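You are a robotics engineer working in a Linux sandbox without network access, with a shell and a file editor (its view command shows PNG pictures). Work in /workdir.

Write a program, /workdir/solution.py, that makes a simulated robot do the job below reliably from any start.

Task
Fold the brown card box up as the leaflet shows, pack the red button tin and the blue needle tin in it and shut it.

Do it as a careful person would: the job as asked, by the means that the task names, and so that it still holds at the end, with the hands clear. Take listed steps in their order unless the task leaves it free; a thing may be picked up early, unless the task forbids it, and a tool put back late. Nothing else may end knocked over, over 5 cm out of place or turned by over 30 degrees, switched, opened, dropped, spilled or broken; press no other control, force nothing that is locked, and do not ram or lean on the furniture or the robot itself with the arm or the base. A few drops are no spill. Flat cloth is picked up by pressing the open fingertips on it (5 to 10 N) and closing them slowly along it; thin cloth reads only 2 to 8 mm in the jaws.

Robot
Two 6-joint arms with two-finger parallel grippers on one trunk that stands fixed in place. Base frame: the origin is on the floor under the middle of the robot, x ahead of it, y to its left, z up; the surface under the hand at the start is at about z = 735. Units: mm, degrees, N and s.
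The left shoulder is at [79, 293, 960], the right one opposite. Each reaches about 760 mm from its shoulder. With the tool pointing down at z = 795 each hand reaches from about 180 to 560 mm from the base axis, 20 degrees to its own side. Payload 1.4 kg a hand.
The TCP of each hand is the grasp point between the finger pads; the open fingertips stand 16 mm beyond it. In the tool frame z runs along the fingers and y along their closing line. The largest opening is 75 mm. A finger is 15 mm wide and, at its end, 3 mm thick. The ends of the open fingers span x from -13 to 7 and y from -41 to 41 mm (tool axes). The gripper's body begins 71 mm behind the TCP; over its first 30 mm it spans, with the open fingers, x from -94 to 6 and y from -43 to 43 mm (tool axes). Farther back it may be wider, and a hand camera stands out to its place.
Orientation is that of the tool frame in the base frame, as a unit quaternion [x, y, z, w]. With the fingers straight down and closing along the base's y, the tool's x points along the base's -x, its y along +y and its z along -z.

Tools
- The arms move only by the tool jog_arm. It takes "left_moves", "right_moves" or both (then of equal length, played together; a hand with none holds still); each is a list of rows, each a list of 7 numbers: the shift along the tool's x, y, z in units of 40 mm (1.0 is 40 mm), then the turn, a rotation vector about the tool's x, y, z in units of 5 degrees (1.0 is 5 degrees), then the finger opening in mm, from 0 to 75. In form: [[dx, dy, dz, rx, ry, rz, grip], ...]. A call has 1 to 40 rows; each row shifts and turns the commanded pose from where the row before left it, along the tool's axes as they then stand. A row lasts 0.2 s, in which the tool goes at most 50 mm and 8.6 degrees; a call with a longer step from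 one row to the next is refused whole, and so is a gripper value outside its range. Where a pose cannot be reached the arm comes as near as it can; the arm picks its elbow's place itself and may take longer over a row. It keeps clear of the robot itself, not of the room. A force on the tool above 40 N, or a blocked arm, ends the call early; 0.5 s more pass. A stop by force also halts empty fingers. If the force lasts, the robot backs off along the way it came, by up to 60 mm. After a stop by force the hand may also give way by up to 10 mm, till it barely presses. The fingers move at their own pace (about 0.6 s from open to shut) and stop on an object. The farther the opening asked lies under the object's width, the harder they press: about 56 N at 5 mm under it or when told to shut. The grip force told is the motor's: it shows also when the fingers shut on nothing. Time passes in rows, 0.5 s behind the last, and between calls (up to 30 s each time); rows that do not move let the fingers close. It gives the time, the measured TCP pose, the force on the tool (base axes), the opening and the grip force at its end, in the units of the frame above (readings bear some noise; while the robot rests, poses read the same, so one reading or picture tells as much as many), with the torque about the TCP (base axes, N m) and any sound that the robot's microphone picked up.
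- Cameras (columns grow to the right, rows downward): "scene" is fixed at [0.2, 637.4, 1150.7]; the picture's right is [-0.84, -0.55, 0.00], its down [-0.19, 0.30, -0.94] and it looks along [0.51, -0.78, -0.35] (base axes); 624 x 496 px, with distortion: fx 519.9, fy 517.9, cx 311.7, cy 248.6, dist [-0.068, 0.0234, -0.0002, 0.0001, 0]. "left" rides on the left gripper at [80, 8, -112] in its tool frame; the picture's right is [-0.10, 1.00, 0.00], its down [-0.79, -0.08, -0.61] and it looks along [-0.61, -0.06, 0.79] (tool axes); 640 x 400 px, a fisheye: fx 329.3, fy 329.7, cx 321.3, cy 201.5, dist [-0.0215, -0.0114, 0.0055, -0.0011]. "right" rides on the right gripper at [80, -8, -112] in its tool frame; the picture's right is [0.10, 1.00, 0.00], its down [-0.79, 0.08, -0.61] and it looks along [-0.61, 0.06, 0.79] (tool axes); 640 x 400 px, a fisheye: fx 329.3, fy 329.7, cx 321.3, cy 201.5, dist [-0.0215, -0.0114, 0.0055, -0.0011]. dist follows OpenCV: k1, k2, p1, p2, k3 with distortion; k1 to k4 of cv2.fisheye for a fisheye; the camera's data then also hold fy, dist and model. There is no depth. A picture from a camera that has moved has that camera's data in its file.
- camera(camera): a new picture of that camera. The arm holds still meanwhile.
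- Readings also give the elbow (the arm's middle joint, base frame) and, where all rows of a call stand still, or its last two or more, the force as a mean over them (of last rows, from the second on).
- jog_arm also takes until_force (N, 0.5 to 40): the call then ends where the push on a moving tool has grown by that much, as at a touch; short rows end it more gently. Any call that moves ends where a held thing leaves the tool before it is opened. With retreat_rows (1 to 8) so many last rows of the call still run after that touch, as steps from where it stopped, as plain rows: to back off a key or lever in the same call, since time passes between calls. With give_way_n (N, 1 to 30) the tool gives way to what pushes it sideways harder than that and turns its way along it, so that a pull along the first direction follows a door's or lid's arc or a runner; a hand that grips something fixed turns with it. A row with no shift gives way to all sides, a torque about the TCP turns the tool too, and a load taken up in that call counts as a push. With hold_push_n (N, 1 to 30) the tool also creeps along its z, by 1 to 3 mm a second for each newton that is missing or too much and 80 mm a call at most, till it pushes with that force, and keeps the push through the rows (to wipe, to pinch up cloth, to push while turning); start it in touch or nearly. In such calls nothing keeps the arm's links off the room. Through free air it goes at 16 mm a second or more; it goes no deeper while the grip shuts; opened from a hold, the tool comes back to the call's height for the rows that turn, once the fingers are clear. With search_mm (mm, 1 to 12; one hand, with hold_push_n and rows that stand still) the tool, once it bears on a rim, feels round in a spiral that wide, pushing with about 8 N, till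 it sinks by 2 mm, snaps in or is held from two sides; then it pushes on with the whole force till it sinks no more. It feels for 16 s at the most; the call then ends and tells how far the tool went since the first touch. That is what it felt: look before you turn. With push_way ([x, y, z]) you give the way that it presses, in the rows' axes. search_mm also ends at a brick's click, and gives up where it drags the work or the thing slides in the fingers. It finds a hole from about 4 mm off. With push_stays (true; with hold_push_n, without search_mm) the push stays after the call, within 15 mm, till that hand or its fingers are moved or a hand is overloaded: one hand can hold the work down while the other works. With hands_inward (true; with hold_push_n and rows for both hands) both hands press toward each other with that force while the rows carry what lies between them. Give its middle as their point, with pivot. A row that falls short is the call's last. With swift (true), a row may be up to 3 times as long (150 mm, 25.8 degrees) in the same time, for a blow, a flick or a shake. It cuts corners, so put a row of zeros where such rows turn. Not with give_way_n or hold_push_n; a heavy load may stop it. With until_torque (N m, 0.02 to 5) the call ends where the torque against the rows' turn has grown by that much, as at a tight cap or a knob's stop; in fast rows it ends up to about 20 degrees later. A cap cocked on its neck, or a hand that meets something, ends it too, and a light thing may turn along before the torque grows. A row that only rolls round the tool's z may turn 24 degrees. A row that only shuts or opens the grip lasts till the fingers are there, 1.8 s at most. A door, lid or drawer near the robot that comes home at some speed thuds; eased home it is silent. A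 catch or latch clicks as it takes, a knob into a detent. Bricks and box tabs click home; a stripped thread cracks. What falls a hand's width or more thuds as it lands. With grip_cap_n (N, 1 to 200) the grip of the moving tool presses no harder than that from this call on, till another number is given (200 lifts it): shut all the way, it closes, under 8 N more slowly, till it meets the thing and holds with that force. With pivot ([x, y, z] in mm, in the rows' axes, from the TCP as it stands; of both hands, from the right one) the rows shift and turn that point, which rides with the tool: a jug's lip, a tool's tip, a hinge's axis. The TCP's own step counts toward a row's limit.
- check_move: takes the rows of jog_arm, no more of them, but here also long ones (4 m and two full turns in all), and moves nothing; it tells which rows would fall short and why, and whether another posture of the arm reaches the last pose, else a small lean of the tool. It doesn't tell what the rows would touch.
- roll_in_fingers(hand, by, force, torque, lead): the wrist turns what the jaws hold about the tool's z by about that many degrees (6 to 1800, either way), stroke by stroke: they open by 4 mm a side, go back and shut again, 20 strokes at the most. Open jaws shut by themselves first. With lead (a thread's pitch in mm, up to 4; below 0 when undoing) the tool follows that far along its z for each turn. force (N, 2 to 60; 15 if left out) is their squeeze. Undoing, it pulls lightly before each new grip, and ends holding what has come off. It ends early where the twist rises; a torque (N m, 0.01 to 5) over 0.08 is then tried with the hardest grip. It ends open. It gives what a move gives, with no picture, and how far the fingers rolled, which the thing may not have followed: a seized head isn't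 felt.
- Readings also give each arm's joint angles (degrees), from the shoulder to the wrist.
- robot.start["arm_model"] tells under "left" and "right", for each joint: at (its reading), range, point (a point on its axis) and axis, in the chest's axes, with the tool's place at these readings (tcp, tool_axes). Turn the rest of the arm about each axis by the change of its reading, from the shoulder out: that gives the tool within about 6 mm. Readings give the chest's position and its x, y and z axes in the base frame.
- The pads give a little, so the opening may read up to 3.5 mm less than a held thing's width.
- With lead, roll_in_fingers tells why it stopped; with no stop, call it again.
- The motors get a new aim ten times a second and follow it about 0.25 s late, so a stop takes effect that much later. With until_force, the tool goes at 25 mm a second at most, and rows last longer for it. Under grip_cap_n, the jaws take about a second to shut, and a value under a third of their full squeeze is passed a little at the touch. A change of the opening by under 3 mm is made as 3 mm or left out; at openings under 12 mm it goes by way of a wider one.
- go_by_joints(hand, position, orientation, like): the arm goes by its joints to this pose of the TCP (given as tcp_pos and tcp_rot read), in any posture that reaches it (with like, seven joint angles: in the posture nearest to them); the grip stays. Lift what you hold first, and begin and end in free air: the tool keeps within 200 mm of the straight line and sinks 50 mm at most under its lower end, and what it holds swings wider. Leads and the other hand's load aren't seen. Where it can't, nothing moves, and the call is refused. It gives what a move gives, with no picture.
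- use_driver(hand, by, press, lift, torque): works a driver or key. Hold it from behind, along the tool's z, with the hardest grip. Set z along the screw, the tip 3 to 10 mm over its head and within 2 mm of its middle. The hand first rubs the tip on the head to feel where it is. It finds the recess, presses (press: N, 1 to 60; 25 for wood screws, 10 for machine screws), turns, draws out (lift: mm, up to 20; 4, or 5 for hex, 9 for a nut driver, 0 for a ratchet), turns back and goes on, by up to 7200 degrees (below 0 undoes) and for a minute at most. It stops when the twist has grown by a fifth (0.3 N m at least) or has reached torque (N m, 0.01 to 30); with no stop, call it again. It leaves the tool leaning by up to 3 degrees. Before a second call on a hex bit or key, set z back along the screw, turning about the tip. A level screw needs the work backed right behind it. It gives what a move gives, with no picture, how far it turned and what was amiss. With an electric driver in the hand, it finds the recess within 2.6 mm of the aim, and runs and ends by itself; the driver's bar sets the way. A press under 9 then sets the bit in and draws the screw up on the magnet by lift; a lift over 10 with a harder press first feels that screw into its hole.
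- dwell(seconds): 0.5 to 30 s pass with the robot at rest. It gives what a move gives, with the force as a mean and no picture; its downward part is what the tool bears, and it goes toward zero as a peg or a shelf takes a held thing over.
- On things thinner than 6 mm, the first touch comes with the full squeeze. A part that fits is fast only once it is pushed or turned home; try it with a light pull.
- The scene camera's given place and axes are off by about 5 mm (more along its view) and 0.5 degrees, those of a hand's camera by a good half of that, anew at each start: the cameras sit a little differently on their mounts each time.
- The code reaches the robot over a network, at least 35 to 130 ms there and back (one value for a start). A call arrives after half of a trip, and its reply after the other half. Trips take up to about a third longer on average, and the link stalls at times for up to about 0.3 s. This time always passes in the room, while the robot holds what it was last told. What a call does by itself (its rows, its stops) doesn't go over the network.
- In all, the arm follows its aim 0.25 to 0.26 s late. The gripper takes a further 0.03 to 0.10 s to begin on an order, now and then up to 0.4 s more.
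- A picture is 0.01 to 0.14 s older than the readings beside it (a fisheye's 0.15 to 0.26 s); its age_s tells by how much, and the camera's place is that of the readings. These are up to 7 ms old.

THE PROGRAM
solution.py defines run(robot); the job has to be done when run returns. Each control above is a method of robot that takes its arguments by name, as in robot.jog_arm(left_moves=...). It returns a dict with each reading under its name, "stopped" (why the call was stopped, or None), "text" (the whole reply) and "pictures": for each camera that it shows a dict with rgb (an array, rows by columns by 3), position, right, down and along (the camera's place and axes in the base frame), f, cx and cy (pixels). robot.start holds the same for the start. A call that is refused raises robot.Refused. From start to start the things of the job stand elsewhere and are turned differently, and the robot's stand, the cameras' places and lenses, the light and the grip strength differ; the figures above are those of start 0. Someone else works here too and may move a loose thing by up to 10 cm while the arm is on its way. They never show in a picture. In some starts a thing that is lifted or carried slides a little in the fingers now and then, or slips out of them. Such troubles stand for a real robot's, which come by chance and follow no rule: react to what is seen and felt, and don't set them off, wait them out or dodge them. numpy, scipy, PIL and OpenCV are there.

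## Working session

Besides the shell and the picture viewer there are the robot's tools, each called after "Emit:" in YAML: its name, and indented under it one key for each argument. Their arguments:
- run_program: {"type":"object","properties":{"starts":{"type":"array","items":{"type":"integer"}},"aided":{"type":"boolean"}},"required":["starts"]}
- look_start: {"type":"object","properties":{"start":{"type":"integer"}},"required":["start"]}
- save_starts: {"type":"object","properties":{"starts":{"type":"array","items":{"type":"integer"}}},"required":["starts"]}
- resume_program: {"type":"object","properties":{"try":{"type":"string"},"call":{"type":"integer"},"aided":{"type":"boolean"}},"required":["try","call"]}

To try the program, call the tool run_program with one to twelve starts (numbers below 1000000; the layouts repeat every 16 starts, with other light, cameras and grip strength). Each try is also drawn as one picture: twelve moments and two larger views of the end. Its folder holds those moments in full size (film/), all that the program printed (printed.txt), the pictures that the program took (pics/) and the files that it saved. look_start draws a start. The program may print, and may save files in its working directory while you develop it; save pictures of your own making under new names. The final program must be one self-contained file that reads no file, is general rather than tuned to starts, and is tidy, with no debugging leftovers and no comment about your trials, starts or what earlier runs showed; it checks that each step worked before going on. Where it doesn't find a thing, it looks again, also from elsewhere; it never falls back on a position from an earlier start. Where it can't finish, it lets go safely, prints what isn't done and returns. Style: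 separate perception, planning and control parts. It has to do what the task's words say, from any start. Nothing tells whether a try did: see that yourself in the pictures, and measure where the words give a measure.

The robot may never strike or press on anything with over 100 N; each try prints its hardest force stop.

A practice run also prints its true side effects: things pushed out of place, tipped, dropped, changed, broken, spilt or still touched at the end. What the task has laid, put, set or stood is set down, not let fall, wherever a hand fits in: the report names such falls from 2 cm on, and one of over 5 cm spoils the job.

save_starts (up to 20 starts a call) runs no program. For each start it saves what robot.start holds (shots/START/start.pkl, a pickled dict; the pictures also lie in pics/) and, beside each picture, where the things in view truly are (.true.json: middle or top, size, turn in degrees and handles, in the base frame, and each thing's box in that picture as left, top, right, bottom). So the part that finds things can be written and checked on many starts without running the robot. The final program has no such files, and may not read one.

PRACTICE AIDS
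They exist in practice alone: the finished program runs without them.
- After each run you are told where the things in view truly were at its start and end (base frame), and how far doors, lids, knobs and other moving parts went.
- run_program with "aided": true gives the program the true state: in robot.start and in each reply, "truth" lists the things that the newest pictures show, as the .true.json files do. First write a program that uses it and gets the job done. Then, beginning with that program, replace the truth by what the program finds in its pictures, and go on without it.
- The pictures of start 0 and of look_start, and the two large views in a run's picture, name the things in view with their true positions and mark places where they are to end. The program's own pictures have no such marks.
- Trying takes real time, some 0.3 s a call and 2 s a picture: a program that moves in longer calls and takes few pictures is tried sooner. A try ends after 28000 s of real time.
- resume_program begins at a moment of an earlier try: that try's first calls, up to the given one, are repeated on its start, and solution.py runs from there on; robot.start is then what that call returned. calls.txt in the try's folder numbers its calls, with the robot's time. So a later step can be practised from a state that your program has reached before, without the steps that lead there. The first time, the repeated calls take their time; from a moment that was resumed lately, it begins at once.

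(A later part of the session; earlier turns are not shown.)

```bash
cd /workdir && cat dev/e_plan.py
```

```text
# ---------------------------------------------------------------------------
# Planning: paths of the fingertips, in the box's frame unless said otherwise
# ---------------------------------------------------------------------------

CREASE_MOMENT = 1.25  # N mm for each mm of a crease
SET_CURL = 18  # from this curl on, the front wall cannot be raised like a straight strip
HOLD_FORCE = 20.0
TIP_Z = 16.0
CRUISING = 220  # mm a second through free air
FINGER_BALLS = 6
SET_PAUSE = (0, 5.0)  # a leg of so many seconds in which a crease takes its set
FEELING = -1  # for a leg's speed: its steps are taken one by one, as long as the hand does not press hard
STAND_FRONT, STAND_TOP = 150.0, 890.0  # the plate that carries the arms


class Step:
    """A true tool pose with the jaws' opening and the force to exert at a point of the tool."""

    def __init__(self, tool, grip, force=(0, 0, 0), point=(0, 0, TIP_Z)):
        self.tool, self.grip, self.force, self.point = tool, grip, vec(*force), vec(*point)

    @property
    def tip(self):
        return apply(self.tool, self.point)

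    def within(self, frame):
        return Step(frame @ self.tool, self.grip, frame[:3, :3] @ self.force, self.point)

    def but(self, shift=(0, 0, 0), grip=None, force=(0, 0, 0)):
        return Step(pose(shift) @ self.tool, self.grip if grip is None else grip, force, self.point)

    def braced(self, against):
        return self.but(force=self.force - (0.8, 0.8, 0) * against.force)

    def above(self, height):
        return self.but(max(0, height - self.tip[2]) * EZ)


def aim(heading, tilt, roll=0.0):
    """Tool axes for fingers that lean from straight down toward a heading."""
    return turn(heading * EZ) @ turn(-tilt * EY) @ np.diag([-1.0, 1, -1]) @ turn(roll * EZ)


def bearing(direction):
    return atan2(direction[1], direction[0])


def between(table, key):
    """Interpolates the rows of a table by their first column."""
    keys, *columns = np.transpose(table)
    return [np.interp(key, keys, column) for column in columns]


def choose(options, score, enough, allowed=lambda option: True):
    """The first option that scores enough, else the best one; if it can be helped, one that is allowed."""
    tried, asked = [], []

    def ask(option):
        asked.append(option)
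        return len(asked) <= 40 and allowed(option)

    for option in options:
        value = score(option)
        if value < enough:
            tried.append((value, option))
        elif ask(option):
            return option
    ranked = (option for _, option in sorted(tried, key=lambda entry: -entry[0]))
    return next(chain(filter(ask, ranked), asked))


PARKED = {hand: Step(pose((290, 300 * SIGN[hand], 930), aim(0, 3)), 75) for hand in HANDS}


def by_joints(hand, first, last, aside=0.0):
    """Steps from one step to another along the arm's joints, swinging so many degrees to its own side meanwhile."""
    a, b = joints_for(hand, first.tool), joints_for(hand, last.tool)
    shares = np.linspace(0, 1, 9)[1:]
    swings = aside * np.minimum(1, 4 * np.minimum(shares, 1 - shares))
    if aside:
        shares = np.clip(1.34 * shares - 0.17, 0, 1)
    return [Step(tool_pose(hand, a + share * (b - a) - swing * np.eye(6)[0]), last.grip)
            for share, swing in zip(shares, swings)]


def travel_phases(starts, targets, late, height, aside):
    """Phases (speed, paths) that take hands up, across and down; the late hand, if any, lets the other go first."""
    phases = []
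    for hands in filter(None, ([hand for hand in targets if hand != late], [hand for hand in targets if hand == late])):
        rises = {hand: [starts[hand], starts[hand].above(height)] for hand in hands}
        ways = {hand: by_joints(hand, rises[hand][1], targets[hand].above(height), aside) for hand in hands}
        phases += [(130, rises), (CRUISING, {hand: [step.above(height - 5) for step in ways[hand]] for hand in hands})]
    return phases + [(130, {hand: [target] * 3 for hand, target in targets.items()})]


def side_by_side(starts, phases):
    """Both hands' steps through some phases; a hand that has none in a phase stays where it is."""
    paths = {hand: [start] for hand, start in starts.items()}
    for _, moves in phases:
        for hand, path in paths.items():
            path += moves.get(hand, path[-1:] * max(map(len, moves.values())))
    return paths


def survey_steps(hand, box):
    """Postures of many kinds from which a hand's camera sees the blank."""
    steps = []
    for swing, tilt, roll, distance, x in ((0, 25, 0, 330, 30), (50, 35, 0, 270, 30), (0, 40, -70, 250, 0),
                                           (-45, 40, -30, 250, -30), (0, 25, 60, 260, 0)):
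        axes = aim(bearing(box[:3, 3] - ARM_ROOT[hand]) + SIGN[hand] * swing, tilt, SIGN[hand] * roll)
        eye = apply(box, (x, 0, 0)) - distance * axes @ unit((-0.4, 0, 0.9))
        eye[0] += max(0, 400 - box[0, 3])
        steps.append(Step(pose(eye - axes @ CAMERA_MOUNT[hand][:3, 3], axes), 75))
    return [step for step in steps if joint_margin(hand, step.tool) > 4 and step.tip[2] > box[2, 3] + 45]


def arm_balls(hand, step):
    """Rows of centre and radius of balls that cover fingers, gripper, camera and forearm (base frame)."""
    balls = vec(*[(x, s * (step.grip / 2 + y), z, r) for x, y, z, r in ((0, 1, 8, 8), (-8, 4, -15, 16), (-18, 8, -45, 26))
                  for s in (1, -1)],
                *[(x, y, -84, 25) for x in (-77, -44, -11) for y in (-26, 26)],
                (-44, 0, -125, 36), (-44, 0, -166, 38), (20, 0, -122, 10), (50, 0, -120, 12),
                (87, 9 * SIGN[hand], -119, 20))
    balls[:, :3] = apply(step.tool, balls[:, :3])
    _, points, directions = arm_chain(hand, joints_for(hand, step.tool))
    links = np.vstack([np.linspace(points[2], points[3], 6), points[4] + 55 * SIGN[hand] * directions[4]])
    return np.vstack([balls, np.column_stack([links, np.full(len(links), 44)])])


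def as_balls(points):
    return np.pad(points, ((0, 0), (0, 1)))


def room_between(a, b):
    return (np.linalg.norm(a[:, None, :3] - b[:, :3], axis=2) - a[:, None, 3] - b[:, 3]).min()


def room_to_furniture(balls, table):
    """Distance of the balls from the robot's stand, the table top and whatever stands far out on it."""
    x, _, z, radius = balls.T
    stand = np.hypot(np.maximum(x - STAND_FRONT, 0), np.maximum(z - STAND_TOP, 0))
    things = np.where(x > 450, np.maximum(table.room(balls), z - table.height - 200), np.inf)
    return min((np.minimum(stand, things) - radius).min(), (z - radius)[FINGER_BALLS:].min() - table.height)


def room_to_card(balls, box, folds):
    """Distance of the balls from the panels that stand off the table."""
    room = np.inf
    for name, frame in panel_frames(folds).items():
        if frame[2, 2] < 0.95:
            outline = PANELS[name].outline
            local = apply(inverse(box @ frame), balls[:, :3])
            nearest = np.clip(local, (*outline.min(0), 0), (*outline.max(0), 0))
            room = min(room, (np.linalg.norm(local - nearest, axis=1) - balls[:, 3]).min())
    return room


def finger_points(opening, finger):
    """Points on the four long edges of a finger (of both if finger is 0), in tool axes."""
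    back = np.arange(0, 70, 1.5)
    thick, wide = np.interp(back, (0, 14, 78), (2.2, 5.3, 32)), np.interp(back, (0, 16, 78), (-5, -13, -62))
    return np.concatenate([np.column_stack([x + 0 * back, s * (opening / 2 + y + 0 * back), TIP_Z - back])
                           for s in ((finger,) if finger else (1, -1)) for x in (7, wide) for y in (0, thick)])


def finger_room(step, folds):
    """Distance of the fingers from the panels that stand off the table."""
    return room_to_card(as_balls(apply(step.tool, finger_points(step.grip, 0)[::3])), np.eye(4), folds)


def tip_at(place, axes, opening=0.0, finger=0, force=(0, 0, 0)):
    """The step that has the lower corner of a fingertip at a place."""
    point = vec(7 if axes[2, 0] <= 0.05 else -5, finger * opening / 2, TIP_Z)
    return Step(pose(place - axes @ point, axes), opening, force, point)


class Hinge:
    """Where a panel's crease lies and how the panel stands, for given folds."""

    def __init__(self, name, folds, angle=None):
        panel = self.panel = PANELS[name]
        self.frame = panel_frames(folds if angle is None else {**folds, name: angle})[name]
        self.pivot = apply(self.frame, panel.pivot)
        self.axis, self.outward, self.inward = (self.frame[:3, :3] @ v for v in (panel.axis, panel.outward, EZ))
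        self.width = np.linalg.norm(panel.outline[0] - panel.outline[1])
        self.moment = CREASE_MOMENT * self.width
        self.length = ((PANELS["inner" if name in ("front", "top") else name].outline - panel.pivot[:2]) @ panel.outward[:2]).max()

    def spot(self, along, radius):
        return self.pivot + along * self.axis + radius * self.outward


def edge_axes(name, way, tilt, lean):
    """Jaws across a flat panel's crease; the fingers tilt one way along it and lean in over the rim."""
    axis = PANELS[name].axis
    return turn(-lean * axis) @ aim(bearing(way * axis), tilt)


def hook_step(hinge, along, radius, axes, bite, lift, opening=75):
    """One open finger's tip digs into the panel's cut edge and carries it by friction."""
    finger = np.sign(axes[:, 1] @ hinge.panel.outward)
    force = lift * hinge.inward - bite * hinge.outward
    return tip_at(hinge.spot(along, radius - 0.45 * bite) - hinge.inward, axes, opening, finger, force)


def hook_legs(name, along, radius, axes, bite, top):
    """Legs (speed, steps) that land beside a flat panel, bite its edge and bend it off the table."""
    def at(angle, bite, lift, out=0):
        return hook_step(Hinge(name, {}, angle), along, radius + out, axes, bite, lift)

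    lift = Hinge(name, {}).moment / radius
    sink = pose(-EZ)
    arc = [0, 3, 6, 9, 12, 16, *range(20, top + 1, 5)]
    return [(120, [at(0, 0, 0, 3).but(13 * EZ)]),
            (30, [at(0, 0, 0, 3).within(sink), at(0, 0, -5, 3).within(sink)]),
            (60, [at(0, bite, -5).within(sink)]),
            (100, [at(angle, np.interp(angle, (30, 60), (bite, 5)), lift * min(1, angle / 8)) for angle in arc]),
            (60, [at(top, 0, 0), at(top, 0, 0, 15)])]


def push_step(hinge, along, radius, depth, axes, load=1.0, bite=0.0, opening=0.0, finger=0):
    """A finger bears on a panel's rim or outer face, with its tip so deep beyond the rim."""
    points = apply(tip_at(np.zeros(3), axes, opening, finger).tool, finger_points(opening, finger))
    swing = np.arange(0, 140, 2.0)[:, None]
    tips = -depth * (cos(swing) * hinge.outward + sin(swing) * hinge.inward)
    placed = points + tips[:, None]
    free = np.argmin(((placed @ hinge.outward < 0) & (placed @ hinge.inward > 0)).any(1))
    place = hinge.spot(along, radius) - CARD / 2 * hinge.inward + tips[free]
    lever = radius if swing[free] > 25 else radius - depth
    return tip_at(place, axes, opening, finger, load * hinge.moment / lever * hinge.inward - bite * hinge.outward)


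def crease_legs(name, along, way, tilt, start, top):
    """Legs that get one finger under a panel that stands off the table, bend it over and let it come back."""
    radius, outward = Hinge(name, {}).length, PANELS[name].outward
    gap_below = radius * sin(start)

    def at(angle, load, bite=0.0):
        axes = edge_axes(name, way, tilt, np.interp(angle, (20, 100), (18, 32)))
        depth = np.interp(angle, (45, 70), (min(10, gap_below), 9))
        return push_step(Hinge(name, {}, angle), along, radius, depth, axes, load, bite, 30, np.sign(axes[:, 1] @ outward))

    first = at(start, 0)
    down = -EZ * (gap_below < 10)
    load = 1.3 if start < 40 else 0.5  # a crease that has been bent before is limp
    arc = np.interp(np.arange(14), (0, 4, 13), (start, start + 24, min(top, 140)))
    return [(120, [first.but(5 * outward + 13 * EZ)] * 3),
            (30, [first.but(5 * outward + down), first.but(5 * outward + down, force=4 * down)]),
            (60, [first.but(-3 * outward + down, force=3 * down - 9 * outward * (start < 40))]),
            (70, [at(angle, load * min(1, k / 2), np.interp(angle, (25, 80), (10, 0))) for k, angle in enumerate(arc)]),
            (FEELING, [at(angle, 1.3, 1) for angle in np.arange(top, 140, -3.5)[::-1]]),
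            SET_PAUSE,
            (70, [at(*pair) for pair in zip(np.linspace(top - 10, top / 2 - 8, 5), (0.7, 0.4, 0.2, 0, 0))])]


def touch_step(hinge, along, radius, axes, load, opening=0.0, finger=0):
    """A finger bears on a panel's outer face, with its tip over the given spot."""
    points = apply(tip_at(np.zeros(3), axes, opening, finger).tool, finger_points(opening, finger))
    over = (np.abs(points @ hinge.axis + along) < hinge.width / 2) & (points @ hinge.outward + radius < hinge.length)
    place = hinge.spot(along, radius) - (CARD / 2 + (points[over] @ hinge.inward).max()) * hinge.inward
    return tip_at(place, axes, opening, finger, load * hinge.moment / radius * hinge.inward)


# The ear's angle, the fingers' lean forward and inward, and the heading of their broad back. The
# tip has to bear low and far from the crease, or the side wall gives way instead of the ear.
EAR_POSTURES = {"front": [(0, 5, 38, 90), (45, 22, 28, 90), (90, 28, 12, 90), (140, 30, 2, 90)],
                "back": [(0, 20, 30, 0), (55, 8, 32, 0), (90, 10, 12, 10), (140, 10, 6, 40)]}


def ear_legs(hand, end, start, top):
    name, s = f"{hand} {end} ear", SIGN[hand]

    def at(angle, load):
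        hinge = Hinge(name, {hand + " side": 90}, angle)
        forward, inward, heading = between(EAR_POSTURES[end], angle)
        height = np.interp(angle * (load == 1), (70, 140), (15, 7))
        axes = turn((-s * inward, -forward, 0)) @ aim(-s * heading, 0)
        return touch_step(hinge, (height - 25) * hinge.axis[2], hinge.length - 13, axes, load)

    return [(120, [at(start - 22, 0)]),
            (70, [at(start, 0)] + [at(angle, 1) for angle in np.linspace(start, top, 14)]),
            SET_PAUSE,
            (70, [at(*pair) for pair in zip(np.linspace(top - 10, top / 2 - 12, 5), (0.5, 0.2, 0, 0, 0))])]


def roll_over_legs(along, folds, way, tilt):
    """Legs that raise the front wall and roll its inner half over, with one finger left behind the wall."""
    rim = Hinge("front", {}).length
    start = front_slope(folds)

    def raising(angle, load):
        depth = np.interp(angle, (30, 85), (min(10, rim * sin(start) - 1), 24))
        return push_step(Hinge("front", {}, angle), along, rim, depth, edge_axes("front", way, tilt, 30), load)

    def rolling(angle, front=92, pull=0.0):
        top = min(0.85 * angle, 92)
        hinge = Hinge("inner", {"front": front, "top": top}, angle - top)
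        axes = edge_axes("front", way, tilt, np.interp(angle, (0, 70), (30, 0)))
        radius = np.interp(angle, (65, 120), (26, 36))
        opening = touch_step(hinge, along, radius, axes, 1).tip[0] + HALF + np.interp(angle, (0, 60, 140), (0, 14, 6))
        step = touch_step(hinge, along, radius, axes, 0.9, max(0, opening), np.sign(axes[0, 1]))
        return step.but(force=step.force + pull * EX)

    if curl(folds) > SET_CURL:  # such a wall is limp, and falls back unless it is drawn toward the box
        standing = [rolling(curl(folds), *stage) for stage in np.linspace((folds["front"] - 15, 0), (92, 5), 5)]
        return [(120, [standing[0].but(-15 * EX)]), (60, standing + standing[-1:] * 2),
                (50, [rolling(angle, 92, 5) for angle in np.linspace(curl(folds), 140, 11)])]
    return [(120, [raising(start, 0).but(-15 * EX)]),
            (80, [raising(start, 0)] + [raising(angle, 1) for angle in np.linspace(start, 92, 9)]),
            (50, [rolling(angle) for angle in range(20, 141, 10)])]


def heave_legs(along, way, tilt):
    """Legs that bend the front wall up by its outer crease, for when the strip beyond that has curled."""
    def at(angle, load):
        hinge = Hinge("front", {}, angle)
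        force = load * (4.5 * hinge.inward - np.interp(angle, (20, 70), (8, 0)) * hinge.outward)
        return tip_at(hinge.spot(along, 42) - 2 * hinge.inward, edge_axes("front", way, tilt, 35), force=force)

    return [(120, [at(4, 0).but(4 * EZ - 75 * EX)]),
            (60, [at(4, 0)] + [at(angle, 1) for angle in np.linspace(4, 92, 11)]),
            SET_PAUSE,
            (60, [at(angle, 0) for angle in (80, 60, 40)] + [at(40, 0).but(-35 * EX)])]


def righting_legs(along, folds, way, tilt):
    """Legs that stand a curled front wall up with one finger and bring the other down on its inner half."""
    def at(angle, height=40, lean=35, opening=75):
        axes = edge_axes("front", way, tilt, lean)
        return tip_at(Hinge("front", {}, angle).spot(along, height) - 2 * EX, axes, opening, -np.sign(axes[0, 1]),
                      np.interp(angle, (55, 90), (0, 4)) * EX)

    return [(120, [at(folds["front"] - 15).but()]),
            (60, [at(angle) for angle in np.linspace(folds["front"], 92, 4)]),
            (40, [at(92, 40, 35, 42)] * 3 + [at(92, 36, 15, 40), at(92, 22, 0, 34)])]


def front_slope(folds):
    """The angle at which the rim of the front wall's strip stands off the table."""
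    return folds["front"] + 0.53 * folds["top"] + 0.46 * folds["inner"]


def lock_step(along, way, tilt, height, lean, opening=0.0):
    """The jaws stand across both halves of the front wall; leaning over the box, they also hold it down."""
    place = vec(-71.5 + 0.2 * min(lean, 0) + 0.14 * opening, along, height)
    return tip_at(place, edge_axes("front", way, tilt, lean), opening, force=0.9 * min(lean, 0) * EZ)


def press_legs(step, *forces):
    """Legs that press something home from above, with rising forces."""
    first, *harder = [step.but(force=-force * EZ) for force in forces]
    return [(120, [step.but(18 * EZ)]), (30, [step, first]), (FEELING, harder), SET_PAUSE, (30, [step.but(8 * EZ)])]


def seat_legs(opening, heading, sway):
    """The fingertips lie across the front wall's top and press its tabs down into their slots."""
    place = pose((-70.5, 0, WALL + CARD / 2), turn(sway * EX) @ aim(heading, 0))
    return press_legs(Step(place @ pose((-1, 0, -TIP_Z)), opening), 24, 28, 32, 35)


def home_legs(way, tilt):
    """One finger presses the lid down till the other meets the front wall's top."""
    return press_legs(tip_at(vec(-60, 0, WALL + CARD / 2), edge_axes("front", way, tilt, 0), 24), 10)


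def steps_of(legs):
    return [step for speed, steps in legs if speed for step in steps]


def holding_steps(hand, box, spots):
    """Ways to hold the card down with the shut fingers."""
    root = apply(inverse(box), ARM_ROOT[hand])
    for tilt, swing, roll in product((25, 35, 45), (10, 45, -25, 75, -55), (0, 40, -40, 80, -80)):
        for spot in spots:
            place = vec(*spot, 0)
            axes = aim(bearing(place - root) - SIGN[hand] * swing, tilt, SIGN[hand] * roll)
            yield tip_at(place, axes, force=-HOLD_FORCE * EZ)


def pinch_step(hinge, along, radius, way, tilt, opening):
    """The jaws stand across an upright wall."""
    axes = aim(bearing(way * hinge.axis), tilt)
    return tip_at(hinge.spot(along, radius), axes, opening)


def lift_legs(wing, folds, way, tilt):
    """Legs that take the lid by a wing and bend it off the table."""
    pinch = pinch_step(Hinge(wing, {wing: 90}), 0, 16, way, tilt, 36)
    lifted = [pinch.but(grip=0).within(panel_frames({"back": back, "lid": lid})["lid"])
              for back, lid in np.linspace((folds["back"], folds["lid"]), (34, 14), 6)]
    return [(120, [lifted[0].but(45 * EZ, grip=36)]), (80, [lifted[0].but(grip=36)] + lifted[:1] * 6), (70, lifted),
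            (0, 2.0), (80, [lifted[-1].but(grip=36)] * 4 + [lifted[-1].but(-30 * lifted[-1].tool[:3, 2], grip=36)])]


def lid_step(back, lid, depth, way, tilt, load=1.0, lean=38.0, opening=0.0):
    hinge = Hinge("lid", {"back": back}, lid)
    axes = edge_axes("lid", way, tilt, lean)
    return push_step(hinge, 0, hinge.length, depth, axes, load, 0, opening, -np.sign(axes[0, 1]))


def flap_step(lid, flap, way, tilt, load=1.0):
    return touch_step(Hinge("flap", {"back": 90, "lid": lid}, flap), 0, 24, edge_axes("front", way, tilt, 42), 0.6 * load)


def raise_legs(folds, way, tilt):
    """Legs that get under the lid's rim, push the back wall upright and let it come back."""
    depth = min(22, Hinge("flap", folds).pivot[2] - 3)
    stages = np.linspace((folds["back"], folds["lid"], depth), (90, 14, 28), 9)
    first = lid_step(*stages[0], way, tilt, 0)
    easing = [lid_step(back, 3, 25, way, tilt, 0) for back in (80, 65, 50, 35)]
    return [(120, [first.but(55 * EX)]), (90, [first] + [lid_step(*stage, way, tilt) for stage in stages]),
            SET_PAUSE, (90, easing + [easing[-1].but(40 * EX)])]


def lower_legs(folds, way, tilt):
    """Legs that swing the lid over till its flap hangs just above the front wall.

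    On the way one finger slides down the lid while the jaws open, so that the other backs the back wall.
    """
    def at(back, lid, depth, opening=0.0, load=1.0):
        return lid_step(back, max(lid, min(folds["lid"], 54)), depth, way, tilt, load, 35, opening)

    start = (folds["back"], folds["lid"], 25)
    first = at(*start, load=0)
    return [(120, [first.but(-25 * Hinge("lid", folds).inward + 10 * EX)]),
            (90, [first] + [at(*stage) for stage in np.linspace(start, (91, 18, 35), 5)]),
            (70, [at(91, 24, 58, 30), at(91, 30, 80, 60), at(91, 38, 80, 75), at(91, 46, 80, 75), at(90, 54, 80, 75)]),
            (40, [at(90, 62, 80, 75), at(90, 70, 80, 75)])]


def closing_step(lid, way, tilt, push=0.0):
    """The lid's hand goes on from the end of the lowering; it also pushes toward the front."""
    step = lid_step(90, lid, 80, way, tilt, lean=np.interp(lid, (70, 90), (35, 28)), opening=75)
    return step.but(force=step.force - push * EX)


def tuck_legs(way, tilt):
    """Legs that hold the front wall down, leave it, bend the lid's flap in, follow it down and leave it."""
    axes = edge_axes("front", way, tilt, 40)
    press = tip_at(vec(-75, 0, WALL + CARD / 2), axes, 8, -np.sign(axes[0, 1]), (4, 0, -14))
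    bending = [flap_step(70, flap, way, tilt, np.interp(flap, (60, 100), (0, 1))) for flap in np.linspace(40, 112, 8)]
    sinking = [flap_step(lid, flap, way, tilt) for lid, flap in ((73, 109), (77, 107), (80, 104))]
    return [(40, [press.but(), press]),
            (80, [press.but(), press.but(5 * EZ - 5 * EX), press.but(10 * EZ - 40 * EX)]),
            (80, [press.but(40 * EZ - 40 * EX), flap_step(70, 25, way, tilt, 0).but(-10 * EX)]),
            (50, bending), (40, sinking),
            (60, [sinking[-1].but(6 * EZ - 10 * EX), sinking[-1].but(25 * EZ - 40 * EX)])]


def grasp_step(place, heading, tilt, opening):
    """The jaws stand across a tin that lies at a pose."""
    axes, pad = aim(heading, tilt), vec(0, 0, 10)
    return Step(place @ pose(12 * EZ - axes @ pad, axes), opening)


def haul_steps(hand, first, last, detour):
    """A level way from one step to another (base frame) that bulges by a detour."""
    steps = by_joints(hand, first, last)
    bulges = np.sqrt(np.abs(sin(np.linspace(0, 180, len(steps) + 1)[1:])))
    return [step.but(bulge * detour + (last.tip[2] - step.tip[2]) * EZ) for step, bulge in zip(steps, bulges)]


def room_to_tin(points, name, place):
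    """How far the nearest of some points is from a tin, seen from above."""
    hull = cv2.convexHull(apply(place, TINS[name].solid)[:, :2].astype(np.float32))
    return min(-cv2.pointPolygonTest(hull, (float(x), float(y)), True) for x, y, _ in points)


# Where the arms can best work on each part of the box: x, y and the turn toward the hand that takes the lid.
STATIONS = {"first ears": (380, 0, -30), "last ears": (380, 0, 30), "front": (430, 0, 55), "wings": (350, 0, 0), "lid": (400, -60, 68)}


def settle(table, wanted, folds, turns=(0,)):
    """The pose next to a wanted one at which the box lies on the bare table, and its drawback in mm."""
    rim = np.vstack([apply(frame, PANELS[name].rim) for name, frame in panel_frames(folds).items()])
    shifts = np.mgrid[-80:81:10, -100:101:10, :1].reshape(3, -1).T
    options = []
    for angle in turns:
        frame = wanted @ table_pose(0, 0, 0, angle)
        crowding = np.maximum(25 - table.room(apply(frame, rim) + shifts[:, None]), 0).max(1)
        drawback = 8 * crowding + np.linalg.norm(shifts, axis=1) + 4 * abs(angle)
        options.append((pose(shifts[drawback.argmin()]) @ frame, drawback.min()))
    return min(options, key=lambda option: option[1])


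def plan_stations(table):
    """The hand that takes the lid, and the box's pose at each station."""
    plans = []
    walls = {name: 90 for name in PANELS if name.endswith(("side", "ear"))}
    for hand, reluctance in (("right", 0), ("left", 200)):
        found = {name: settle(table, table_pose(x, SIGN[hand] * y, table.height + CARD / 2, SIGN[hand] * yaw),
                              {**walls, "front": 90 * (name != "front")}, range(-20, 21, 5))
                 for name, (x, y, yaw) in STATIONS.items()}
        plans.append((reluctance + sum(drawback for _, drawback in found.values()), hand,
                      {name: frame for name, (frame, _) in found.items()}))
    return min(plans, key=lambda plan: plan[0])[1:]


def way_between(table, start, goal, folds):
    """Poses through which the box can be drawn without meeting anything."""
    return [start, *(settle(table, blend(start, goal, k / 6), {**folds, "front": 90})[0] for k in range(1, 6)), goal]


def plan_depot(table, swept, name, place):
    """The nearest place for a tin that is within easy reach and out of the box's way."""
    places, radius = TableMap.PLACES, TINS[name].radius
    reach = np.linalg.norm(places - ARM_ROOT["left" if place[1, 3] > 0 else "right"][:2], axis=2)
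    lack = np.max([radius + 55 - swept, radius + 35 - table.depth, reach - 590, 260 - places[..., 0]], 0)
    cost = 20 * lack.clip(0) + (reach - 450).clip(0) + np.linalg.norm(places - place[:2, 3], axis=2)
    return pose((*places.reshape(-1, 2)[cost.argmin()], table.height), place[:3, :3])
```

```bash
cd /workdir && sed -n 1,290p dev/g_job.py
```

```text
ROOM = 22.0  # mm that a plan should leave round the arms
PRESS_LIMIT = 28.0
CARRY_HEIGHT = 32.0
LOOKOUT_SHIFTS = vec((0, 0, 0), (50, 30, 20), (20, -40, 30))
EDGE_POSTURES = [(way, tilt) for tilt in (15, 25, 35, 45) for way in (1, -1)]


class Bench:
    """Both hands at work on the box. Each hand has its own idea of the box's pose, from its own camera."""

    def __init__(self, arms, box, tins, table):
        self.arms, self.box, self.tins, self.table = arms, box, tins, table
        self.frames = dict.fromkeys(HANDS, box)
        self.folds = dict.fromkeys(PANELS, 0.0)
        self.hold = {}
        self.failed_holds = []
        self.doubts = dict.fromkeys(HANDS, 0)

    def balls(self, hand, steps):
        return np.vstack([arm_balls(hand, step.within(self.box)) for step in steps])

    def ease(self, hand, steps, folds=None):
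        """The least room (mm) that steps leave to the furniture, the box's walls and the joints (3 for a degree)."""
        placed = [step.within(self.box) for step in steps]
        balls = [arm_balls(hand, step) for step in placed]
        return min(*(3 * self.arms.leeway(hand, step) for step in placed),
                   *(room_to_furniture(some, self.table) for some in balls),
                   room_to_card(np.vstack([some[FINGER_BALLS:] for some in balls]), self.box, folds or self.folds) + 12)

    def is_feasible(self, paths):
        """Whether the robot would come down to some steps and take them, even a little nearer to its middle."""
        def placed(hand, path):
            frame = pose((-6, -4 * SIGN[hand], 0)) @ self.box
            return [step.within(frame) for step in (path[0].above(85), *path)]

        return self.arms.can_follow({hand: placed(hand, path) for hand, path in paths.items()})

    def posture(self, hand, legs_for, options=EDGE_POSTURES, folds=None):
        """Arguments for legs_for that give legs which the arm can take."""
        def room(option):
            return self.ease(hand, steps_of(legs_for(*option)), folds)

        best = choose(options, room, ROOM, lambda option: self.is_free_for(hand, steps_of(legs_for(*option))))
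        if room(best) < -5:
            raise Trouble(f"the {hand} arm has no room")
        return best

    def is_free_for(self, hand, steps):
        return self.is_feasible({hand: steps, OTHER[hand]: [PARKED[OTHER[hand]].within(inverse(self.box))] * len(steps)})

    def plan_hold(self, hand, spots, busy, bends):
        """Where a hand can hold the card down, clear of the other hand's steps and of the panels they bend."""
        def as_ordered(name, step):
            return arm_balls(name, Step(self.arms.order_for(name, step.within(self.box)), step.grip))

        others = self.balls(OTHER[hand], busy)
        orders = [(step, as_ordered(OTHER[hand], step)) for step in busy]

        def room(step):
            balls = self.balls(hand, [step, step.but(15 * EZ)])
            mishaps = sum(not far_apart(step.tool, tool, 20, 20) for tool in self.failed_holds)
            return min(ROOM, self.ease(hand, [step, step.above(85)]),
                       room_between(balls, others) - 12,
                       *(room_between(as_ordered(hand, step.braced(other)), order) + 12 for other, order in orders),
                       *(min(room_to_card(balls, self.box, folds) + 18, 2 * finger_room(step, folds))
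                         for folds in (self.folds, {**self.folds, **bends}))) - 5 * mishaps

        return choose(holding_steps(hand, self.box, spots), room, ROOM,
                      lambda step: self.is_feasible({OTHER[hand]: busy, hand: [step.braced(other) for other in busy]}))

    def travel(self, targets, lowest=85.0):
        """Takes hands up, across with room round them, and down to their targets in the base frame."""
        starts = {hand: self.arms.step[hand].but() for hand in HANDS}

        def room(phases):
            left, right = ([arm_balls(hand, step) for step in path[:-4]]
                           for hand, path in side_by_side(starts, phases).items())
            gaps = list(map(room_between, left, right))
            rooms = [min(gaps) + max(0, ROOM + 1 - gaps[0])]
            for hand, way in (item for speed, paths in phases if speed == CRUISING for item in paths.items()):
                balls = [arm_balls(hand, step) for step in way[:-1]]
                rooms += [room_to_card(np.vstack(balls), self.box, self.folds),
                          *(room_to_furniture(some, self.table) + 10 for some in balls),
                          *(12 * self.arms.leeway(hand, step) for step in way)]
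            return min(rooms)

        options = product((None, *targets), self.box[2, 3] + lowest + vec(0, 45, 95, 145), (0, 10, 20, 30))
        phases = choose((travel_phases(starts, targets, *option) for option in options), room, ROOM,
                        lambda option: self.arms.can_follow(side_by_side(starts, option)))
        for hand in targets:
            self.hold.pop(hand, None)
        for speed, paths in phases:
            self.arms.follow(paths, speed)
        for hand in targets:
            self.arms.learn_sag(hand)

    def move(self, paths, speed, **options):
        self.arms.follow({hand: [step.within(self.frames[hand]) for step in path] for hand, path in paths.items()},
                         speed, **options)

    def play(self, hand, legs, **options):
        """Runs through some legs; a hand that holds the card braces it against them."""
        for speed, steps in legs:
            if speed == FEELING:
                for step in steps:
                    if np.linalg.norm(self.arms.force(hand)) < PRESS_LIMIT:
                        self.play(hand, [(30, [step])])
            elif speed:
                holds = {other: [hold.braced(step) for step in steps] for other, hold in self.hold.items()}
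                self.move({hand: steps, **holds}, speed, **options)
            else:
                self.arms.wait(steps)

    def approach(self, steps):
        """Brings hands to steps at the box, where they take their bearings; a hand without one is parked."""
        self.travel({**PARKED, **{hand: step.within(self.box) for hand, step in steps.items()}})
        for hand in steps:
            self.locate(self.arms.view(hand))

    def work(self, hand, legs, spots, bends):
        """One hand runs through some legs while the other holds the card down on one of the spots."""
        other = OTHER[hand]
        hold = self.plan_hold(other, spots, steps_of(legs)[::2], bends)
        self.failed_holds.append(hold.tool)
        self.approach({hand: legs[0][1][0], other: hold.but(15 * EZ)})
        self.move({other: [hold.but(), hold]}, 40, grip_cap_n=25)
        self.hold[other] = hold
        self.play(hand, legs[1:], grip_cap_n=25)
        self.failed_holds.pop()

    def locate(self, view):
        """Corrects a hand's idea of the box's pose by a close view from its camera.

        A large correction is believed only after the box has been looked at anew.
        """
        hand, tool = view.name, self.arms.tool(view.name)

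        def scene_for(p):
            frame = self.box @ table_pose(*p[:4])
            return [inverse(frame) @ tool @ pose(axes=turn(p[4:])) @ inverse(tool) @ view.pose], self.folds

        p, _, (search,) = fit_edges([view], scene_for, [5, 5, 3, 2, 0.4, 0.4, 0.4], [12, 8, 4, 2, 1])
        self.frames[hand] = self.box @ table_pose(*p[:4])
        slack = 1 + self.doubts[hand] / 2
        if slack * (search.sure > 0.4).sum() < 0.4 * len(search.sure) or far_apart(self.frames[hand], self.box, 16 * slack, 5):
            self.doubts[hand] += 1
            if self.doubts[hand] < 3:
                raise Trouble("the box is not where it was")
            self.frames[hand] = self.box
        self.doubts[hand] = 0

    def overview(self, focus, shift):
        """Views from both hands of a place in the box's frame."""
        def lookout(hand):
            def room(step):
                return min(self.ease(hand, [step.within(inverse(self.box))]),
                           room_to_card(arm_balls(hand, step), self.box, self.folds))

            middle = apply(self.box, focus * (1, 1, 0)) + shift
            stands = product((180, 240), (140, 200), ((-70, 0), (-90, 15), (-30, 0)))
            return choose((Step(pose(middle + (x, SIGN[hand] * y, z), aim(0, tilt)), 0) for z, y, (x, tilt) in stands),
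                          room, ROOM)

        self.travel({hand: lookout(hand) for hand in HANDS})
        self.arms.renew_orders()
        return [self.arms.view(hand) for hand in HANDS]

    def look(self, guesses=({},)):
        """Reads the box's pose and folds anew. The guesses tell how panels may have come to stand."""
        focus = np.mean([np.zeros(3)] + [Hinge(name, self.folds).pivot for name in list(guesses[0])[-1:]], 0)
        readings = []
        for shift in LOOKOUT_SHIFTS:
            views = self.overview(focus, shift)
            readings.append(read_box(views, self.box, self.folds, guesses))
            if readings[-1][2] > 0.55:
                break
        box, folds, share = max(readings, key=lambda reading: reading[2])
        if share < 0.35:
            raise Trouble("the box is not to be seen")
        self.box, self.folds = box, folds
        self.tins.update(find_tins(views, self.table.height))
        return views

    def look_for_tins(self):
        views = self.look()
        for shift in LOOKOUT_SHIFTS:
            self.travel({hand: step.but(2 * shift * (1, 1, 0)) for hand, step in PARKED.items()})
            tins = find_tins(views + [self.arms.view(camera) for camera in ("scene", *HANDS)], self.table.height)
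            if len(tins) == len(TINS):
                self.tins = tins
                return
        raise Trouble("a tin is not to be seen")

    def slide(self, goal):
        """Draws the box over the table to a new pose, by one of its side walls."""
        motions = [inverse(self.box) @ frame for frame in way_between(self.table, self.box, goal, self.folds)]

        def legs_for(hand, way, tilt):
            pinch = pinch_step(Hinge(hand + " side", self.folds), 0, 26, way, tilt, 36)
            drawn = [pinch.but(2 * EZ, grip=0).within(motion) for motion in motions]
            return [(120, [pinch.above(70)]), (80, [pinch] + [pinch.but(grip=0)] * 6), (70, drawn),
                    (60, [pinch.but(grip=0).within(motions[-1])] + [pinch.within(motions[-1])] * 3)]

        options = [(hand, *posture) for posture in EDGE_POSTURES for hand in HANDS]
        hand, *posture = choose(options, lambda option: self.ease(option[0], steps_of(legs_for(*option))), ROOM,
                                lambda option: self.is_free_for(option[0], steps_of(legs_for(*option))))
        legs = legs_for(hand, *posture)
        self.approach({hand: legs[0][1][0]})
        self.play(hand, legs[1:], grip_cap_n=15)
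        self.box = goal

    def plan_grasp(self, name, hand, tilt, place, play):
        """The room for the best grasp on a tin at a pose in the box's frame, and that grasp."""
        def room(step):
            fingers = apply(self.box @ step.tool, finger_points(step.grip, 0)[::4])
            low = fingers[fingers[:, 2] < self.table.height + 30]
            gaps = [room_to_tin(low, other, self.tins[other]) for other in self.tins if other != name]
            gaps.append(finger_room(step, self.folds))
            return min(self.ease(hand, [step, step.above(70)]), ROOM - 2 + 2 * min(gaps))

        steps = [grasp_step(place, heading, tilt, TINS[name].width + play) for heading in TINS[name].turns]
        return max(((room(step), step) for step in steps), key=lambda option: option[0])

    def carry_tin(self, name, goal, gate=None):
        """Takes a tin and sets it down at a pose in the box's frame; over a wall it goes from a gate beside it."""
        def grasps(hand, tilt):
            return (self.plan_grasp(name, hand, tilt, inverse(self.box) @ self.tins[name], 21),
                    self.plan_grasp(name, hand, tilt, goal, 6))

        hands = HANDS if self.tins[name][1, 3] > 0 else HANDS[::-1]
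        hand, tilt = choose(product(hands, (5, 15, 25, 35, 45)), lambda o: min(room for room, _ in grasps(*o)), ROOM)
        (room, take), (_, put) = grasps(hand, tilt)
        if room < 0:
            raise Trouble(f"the {name} tin is out of reach")
        self.travel({**PARKED, hand: take.within(self.box).above(self.table.height + 65)})
        self.take_tin(name, hand, tilt)
        held, self.frames[hand] = put.but(grip=0), self.box
        try:
            if gate is None:
                self.haul(name, hand, held.above(CARRY_HEIGHT))
                way = []
            else:
                waiting = held.but(gate - goal[:3, 3])
                self.haul(name, hand, waiting.above(CARRY_HEIGHT))
                self.locate(self.arms.view(OTHER[hand]))
                way = [waiting.above(72)] * 2 + [held.above(72)] * 3
            if not self.holds(hand, name):
                raise Trouble(f"the {name} tin has slipped out")
            self.move({hand: way + [held.above(CARRY_HEIGHT), held.but(14 * EZ), held.but(8 * EZ)]}, 130)
            self.move({hand: [held.but(force=-5 * EZ)] * 2 + [put] * 4}, 25)
        except Trouble:
            if self.holds(hand, name):
                self.put_down(hand)
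            raise

    def holds(self, hand, name):
        return abs(self.arms.opening(hand) - TINS[name].width + 2) < 5

    def take_tin(self, name, hand, tilt):
        """The hand, which is over the tin, looks at it and grips it."""
        seen, fit = find_tin([self.arms.view(hand)], name, self.tins[name][:3, 3], 45)
        if fit < 0.55:
            raise Trouble(f"the {name} tin is not where it was")
        take = self.plan_grasp(name, hand, tilt, inverse(self.box) @ seen, 21)[1].within(self.box)
        self.travel({hand: take}, 60)
        self.arms.follow({hand: [take.but(grip=0)] * 6}, grip_cap_n=25)
        if not self.holds(hand, name):
            raise Trouble(f"the {name} tin is not in the jaws")

    def haul(self, name, hand, target):
        """Carries a tin round the box to a step, low over the table wherever there is a way."""
        last = target.within(self.box)
        first = self.arms.step[hand].above(last.tip[2])
        tin = apply(inverse(grasp_step(np.eye(4), 0, 5, 0).tool), TINS[name].solid)
        other = arm_balls(OTHER[hand], self.arms.step[OTHER[hand]])

        def room_at(step):
            balls = arm_balls(hand, step.but(grip=TINS[name].width))
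            return min(room_to_card(np.vstack([balls, as_balls(apply(step.tool, tin))]), self.box, self.folds) + 10,
                       room_between(balls, other), room_to_furniture(balls, self.table) + 10,
                       self.table.room(step.tip[None])[0], 12 * self.arms.leeway(hand, step))

        def room(detour):
            return min(ROOM, *map(room_at, haul_steps(hand, first, last, detour)[:-1])) - 0.18 * detour[2]

        detours = [np.zeros(3)]
        if far_apart(first.tool, last.tool, 110, 360):
            detours += [turn(angle * EZ) @ (size, 0, rise)
                        for rise, size, angle in product((0, 120), (40, 80, 120), range(0, 360, 45))]
        steps = haul_steps(hand, first, last, choose(detours, room, ROOM))
```

```bash
cd /workdir && sed -n 290,570p dev/g_job.py
```

```text
        steps = haul_steps(hand, first, last, choose(detours, room, ROOM))
        self.arms.follow({hand: [first] * 2 + steps + [last] * 2}, 150)

    def put_down(self, hand):
        """Lowers what a hand holds till it bears on something."""
        step = self.arms.step[hand]
        with suppress(Trouble):
            self.arms.follow({hand: [step.but((self.table.height + 3 - step.tip[2]) * EZ)]}, 25, until_force=12)


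TRIES = 6


def went_well(what, act, recover):
    try:
        act()
    except Trouble as trouble:
        print(f"{what}: {trouble}")
        recover()
        return False
    return True


def insist(what, done, act, recover, look):
    """Acts and looks till a step is done; done is told the number of the tries so far."""
    for tries in range(TRIES):
        if done(tries):
            return
        went_well(what, act, recover)
        if not any(went_well(what, look, recover) for _ in range(2)):
            raise Unfinished(what)
    if not done(TRIES):
        raise Unfinished(what)


class Job(Bench):
    """The steps of the leaflet."""

    def __init__(self, *state):
        super().__init__(*state)
        self.lid_hand, self.stations = plan_stations(self.table)
        self.front_hand = OTHER[self.lid_hand]
        self.route = list(self.stations)
        self.bent = {}

    def stages(self):
        stages = [partial(self.side, hand) for hand in HANDS]
        for hand, station in ((self.lid_hand, "first ears"), (self.front_hand, "last ears")):
            stages += [partial(self.ear, hand, "front", station, 86, 72),
                       partial(self.ear, OTHER[hand], "back", station, 76, 68)]
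        stages += [self.front, self.seat]
        stages += [partial(self.ear, hand, "back", "wings", 95, 89) for hand in HANDS]
        stages += [partial(self.wing, hand) for hand in HANDS]
        return stages + [self.flap, self.back, partial(self.pack, "red"), partial(self.pack, "blue"), self.shut]

    def recover(self):
        self.hold.clear()
        self.arms.back_off(self.table.height + 90)

    def fold(self, what, station, done, act, expected, *others):
        """Folds at a station till it is done; the expected folds and other likely ones guide the look after it."""
        before = {}

        def attempt():
            before.update({name: self.folds[name] for name in expected})
            self.go_to(station)
            act()
            self.folds.update(expected)

        insist(what, done, attempt, self.recover, lambda: self.look([expected, before, *others]))

    def go_to(self, station):
        """Brings the box to a station, after putting aside the tins that are in its way."""
        if station:
            self.route = self.route[self.route.index(station):]
        stops = [self.box] + [self.stations[name] for name in self.route]
        frames = [frame for start, goal in zip(stops, stops[1:]) for frame in way_between(self.table, start, goal, self.folds)]
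        swept = self.table.distance_to([apply(frame, solid) for frame in frames for solid in panel_solids(self.folds)])
        for name, tin in TINS.items():
            insist(f"putting the {name} tin aside",
                   lambda tries: self.inside(name) or self.table.at(swept, apply(self.tins[name], tin.solid)).min() > 32 - 6 * tries,
                   lambda: self.carry_tin(name, inverse(self.box) @ plan_depot(self.table, swept, name, self.tins[name])),
                   self.recover, self.look_for_tins)
        if station:
            goal = self.stations[station]
            insist("moving the box", lambda tries: not far_apart(self.box, goal, 30 + 10 * tries, 10 + 2 * tries),
                   lambda: self.slide(goal), self.recover, self.look)

    def overbend(self, name, rest, usual):
        """How far to bend a panel for it to stay at rest: farther if it has sprung back from the usual angle."""
        last = self.bent.get(name, 0)
        further = (rest - self.folds[name]) / 0.6 if last >= usual and self.folds[name] > rest / 2 else 0
        self.bent[name] = min(max(last, usual) + min(further, 20), 176)
        return self.bent[name]

    def crease(self, hand, name, along, rest, usual, spots):
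        start, top = self.folds[name], self.overbend(name, rest, usual)

        def legs_for(way, tilt):
            bite = hook_legs(name, along, Hinge(name, {}).length, edge_axes(name, way, tilt, 10), 12, 45)
            return (bite if start < 12 else []) + crease_legs(name, along, way, tilt, max(start - 4, 8), top)

        self.work(hand, legs_for(*self.posture(hand, legs_for)), spots, {name: top})

    def side(self, hand):
        name = hand + " side"
        self.fold(f"folding up the {name}", None, lambda tries: self.folds[name] > 88 - 2 * tries,
                  lambda: self.crease(hand, name, 0, 90, 166, [(0, -y * SIGN[hand]) for y in (25, 12, 0)]),
                  {name: 90, hand + " front ear": -35, hand + " back ear": -35})

    def ear(self, hand, end, station, rest, least):
        name, s = f"{hand} {end} ear", SIGN[hand]

        def act():
            top = self.overbend(name, rest, 10 + 1.58 * rest)
            spots = [(45, -30 * s), (100, -30 * s)] if end == "front" else [(-35, -30 * s), (-25, -15 * s), (-10, -25 * s)]
            self.work(hand, ear_legs(hand, end, self.folds[name] - 8, top), spots, {})

        self.fold(f"folding in the {name}", station, lambda tries: self.folds[name] > least - 2 * tries, act, {name: rest})

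    def front(self):
        hand = self.front_hand
        along = 40 * SIGN[hand]
        spots = [(44, 0), (38, 0), (44, 0.3 * along)]

        def is_curled():
            return curl(self.folds) > SET_CURL

        def is_lifted(tries):
            return self.folds["front"] > 30 if is_curled() else front_slope(self.folds) > 8 - 0.7 * tries

        def hook_for(way, tilt):
            return hook_legs("front", along, Hinge("front", {}).length, edge_axes("front", way, tilt, 10), 6, 50)

        def lift():
            legs_for = partial(heave_legs, along) if is_curled() else hook_for
            self.work(hand, legs_for(*self.posture(hand, legs_for)), spots, {"front": 50})

        def roll_and_lock():
            self.fold("lifting the front wall", "front", is_lifted, lift, {"front": 52 if is_curled() else 15})
            roll_for = partial(righting_legs if curl(self.folds) > 70 else roll_over_legs, along, self.folds)
            posture = self.posture(hand, roll_for)
            self.work(hand, roll_for(*posture), spots, {"front": 90})
            if self.arms.lag(hand) > 22:
                raise Trouble("the finger has slipped off the front wall")
            self.lock(hand, partial(lock_step, along, *posture))

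        self.fold("locking the front wall", "front",
                  lambda tries: is_locked(self.folds) and (self.arms.clicks >= TABS or tries > 2), roll_and_lock,
                  {"front": 90, "top": 85, "inner": 95}, *({"front": 51, "top": 50, "inner": inner} for inner in (32, 66)))

    def lock(self, hand, jaws):
        """Squeezes the front wall's halves together and works the tabs down into their slots till they click.

        Leaning over the box, the shut jaws draw the inner half down; leaning out, they ease tabs that drag on the floor.
        """
        def squeeze(steps, force):
            with suppress(LostHold):
                self.move({hand: steps}, 30, grip_cap_n=force)

        for height, first in ((10, 0), (27, 6), (27, 9), (27, 9), (27, 12)):
            at = partial(jaws, height)
            squeeze([at(first, 26 - first)] + [at(first)] * 8, 25)
            if not 5.5 < self.arms.opening(hand) < 30:
                raise Trouble("the front wall has not rolled over")
            squeeze([at(first)] * 7, 200)
            for lean in (first + 8, first + 12):
                if self.arms.opening(hand) > 11.5 + first / 4:
                    squeeze([at(lean - 4)] + [at(lean)] * 6 + [at(lean - 4)] + [at(first)] * 5, 200)
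            for lean in (0, -6, -10, -14):
                squeeze([at(lean + 2)] + [at(lean)] * 5, 200)
                if self.arms.clicks >= TABS:
                    break
            squeeze([at(lean).but(grip=22)] * 4, 25)
            squeeze([at(lean * share, 26).but(-5 * EX) for share in (0.7, 0.35, 0, 0, 0)], 25)
            if self.arms.clicks >= TABS:
                break
        self.play(hand, [(80, [jaws(70, 0, 30).but(-5 * EX)])])

    def press(self, what, done, legs_for, postures, expected):
        """Presses a part of the box home, at least once."""
        pressed = []

        def act():
            hand = self.front_hand
            legs = legs_for(*self.posture(hand, legs_for, postures))
            self.approach({hand: legs[0][1][0]})
            self.play(hand, legs[1:])
            pressed.append(what)

        self.fold(what, None, lambda tries: pressed and done(self.folds), act, expected)

    def seat(self):
        postures = [(75 * (not sway), heading, sway) for sway in (0, 20, -20) for heading in (0, 180)]
        self.press("pressing the front wall home", is_locked, seat_legs, postures, {})

    def wing(self, hand):
        name = hand + " wing"
        along = (190 - PANELS[name].pivot[0]) * PANELS[name].axis[0]
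        self.fold(f"folding up the lid's {name}", "wings", lambda tries: self.folds[name] > 90 - 2 * tries,
                  lambda: self.crease(hand, name, along, 94, 165, [(190, -y * SIGN[hand]) for y in (25, 40, 10)]), {name: 94})

    def flap(self):
        """The flap is left springy: its friction on the front wall is what keeps the box shut."""
        self.fold("folding up the lid's flap", "lid", lambda tries: self.folds["flap"] > 54 - 3 * tries,
                  lambda: self.crease(self.lid_hand, "flap", 0, 62, 108, [(160, 0), (140, 0), (185, 0)]), {"flap": 65})

    def back(self):
        hand = self.lid_hand

        def lift():
            options = [(side + " wing", self.folds, way, -tilt * way * SIGN[side])
                       for tilt in (25, 15, 35, 5) for side in (hand, OTHER[hand]) for way in (1, -1)]
            self.work(hand, lift_legs(*self.posture(hand, lift_legs, options)), [(0, 0), (-20, 0), (20, 0), (35, 0)], {"back": 40})

        def push_up():
            self.fold("lifting the lid", "lid", lambda tries: Hinge("flap", self.folds).pivot[2] > 15 - tries, lift,
                      {"back": 6, "lid": 4})
            raise_for = partial(raise_legs, self.folds)
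            spots = [(-20, 0), (-35, 0), (-35, 40 * SIGN[hand]), (-35, -40 * SIGN[hand])]
            self.work(hand, raise_for(*self.posture(hand, raise_for)), spots, {"back": 90, "lid": 14})

        self.fold("folding up the back wall", "lid", lambda tries: self.folds["back"] > 25, push_up, {"back": 41, "lid": 8})

    def inside(self, name, margin=0.0):
        corners = apply(inverse(self.box) @ self.tins[name], TINS[name].solid)
        return np.abs(corners[:, :2]).max() < HALF + 5 - margin

    def pack(self, name):
        s = SIGN[self.lid_hand]
        spots = {"red": [(x, -s * y, 0) for y in (32, -32, 0) for x in (-13, 33, -28)],
                 "blue": [(14, 27 * s, 0), (-12, 27 * s, 0), (14, -27 * s, 0), (22, 0, 90), (-20, 0, 90)]}[name]
        set_down = []

        def room(place):
            corners = apply(self.box @ place, TINS[name].solid)
            rim = np.linspace(corners, np.roll(corners, 1, 0), 5).reshape(-1, 3)
            return min(room_to_tin(rim, other, self.tins[other]) for other in TINS if other != name)

        def act():
            source = apply(inverse(self.box), self.tins[name][:3, 3])
            gate = min((vec(-15, 135 * s, 0), vec(-140, 0, 0)), key=lambda place: np.linalg.norm(place - source))
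            goal = choose((table_pose(x, y, CARD / 2, yaw) for x, y, yaw in spots), room, 5)
            self.carry_tin(name, goal, None if self.inside(name) else gate)
            set_down.append(name)

        insist(f"packing the {name} tin", lambda tries: (set_down or tries > 3) and self.inside(name, 14 - tries),
               act, self.recover, self.look_for_tins)

    def shut(self):
        shut = {"back": 88, "lid": 92}
        self.fold("shutting the box", "lid", lambda tries: is_shut(self.folds, 12), self.close_lid,
                  {**shut, "flap": 88}, {"back": 54, "lid": 50, "flap": 65})
        self.folds["flap"] = 88
        self.press("pressing the lid home", partial(is_shut, gape=5), home_legs, EDGE_POSTURES, shut)

    def close_lid(self):
        rear, fore = self.lid_hand, self.front_hand
        lower_for = partial(lower_legs, self.folds)
        posture = self.posture(rear, lower_for, folds=LOCKED)
        lowering = lower_for(*posture)
        press, leave, ready, (_, bending), (_, sinking), (_, parting) = tuck_legs(*self.posture(fore, tuck_legs, folds=LOCKED))
        self.approach({rear: lowering[0][1][0], fore: press[1][0].but(15 * EZ)})
        self.frames[rear][2, 3] = self.box[2, 3]  # the back of the lid tells that hand little about heights
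        self.play(fore, [press])
        self.play(rear, lowering[1:3])
        self.play(fore, [leave])
        self.play(rear, lowering[3:])
        self.play(fore, [ready])
        self.move({fore: bending, rear: [closing_step(70, *posture, 0.8 * step.force[0]) for step in bending]}, 50)
        self.move({fore: sinking, rear: [closing_step(lid, *posture, 3) for lid in (72, 75, 78)]}, 20)
        self.move({fore: parting, rear: [closing_step(81, *posture)]}, 60)
        home = closing_step(91, *posture)
        self.play(rear, [(30, [closing_step(86, *posture), home]), SET_PAUSE,
                         (30, [home.but(10 * EZ + 5 * EX)]), (80, [home.but(70 * EZ + 25 * EX)])])
```

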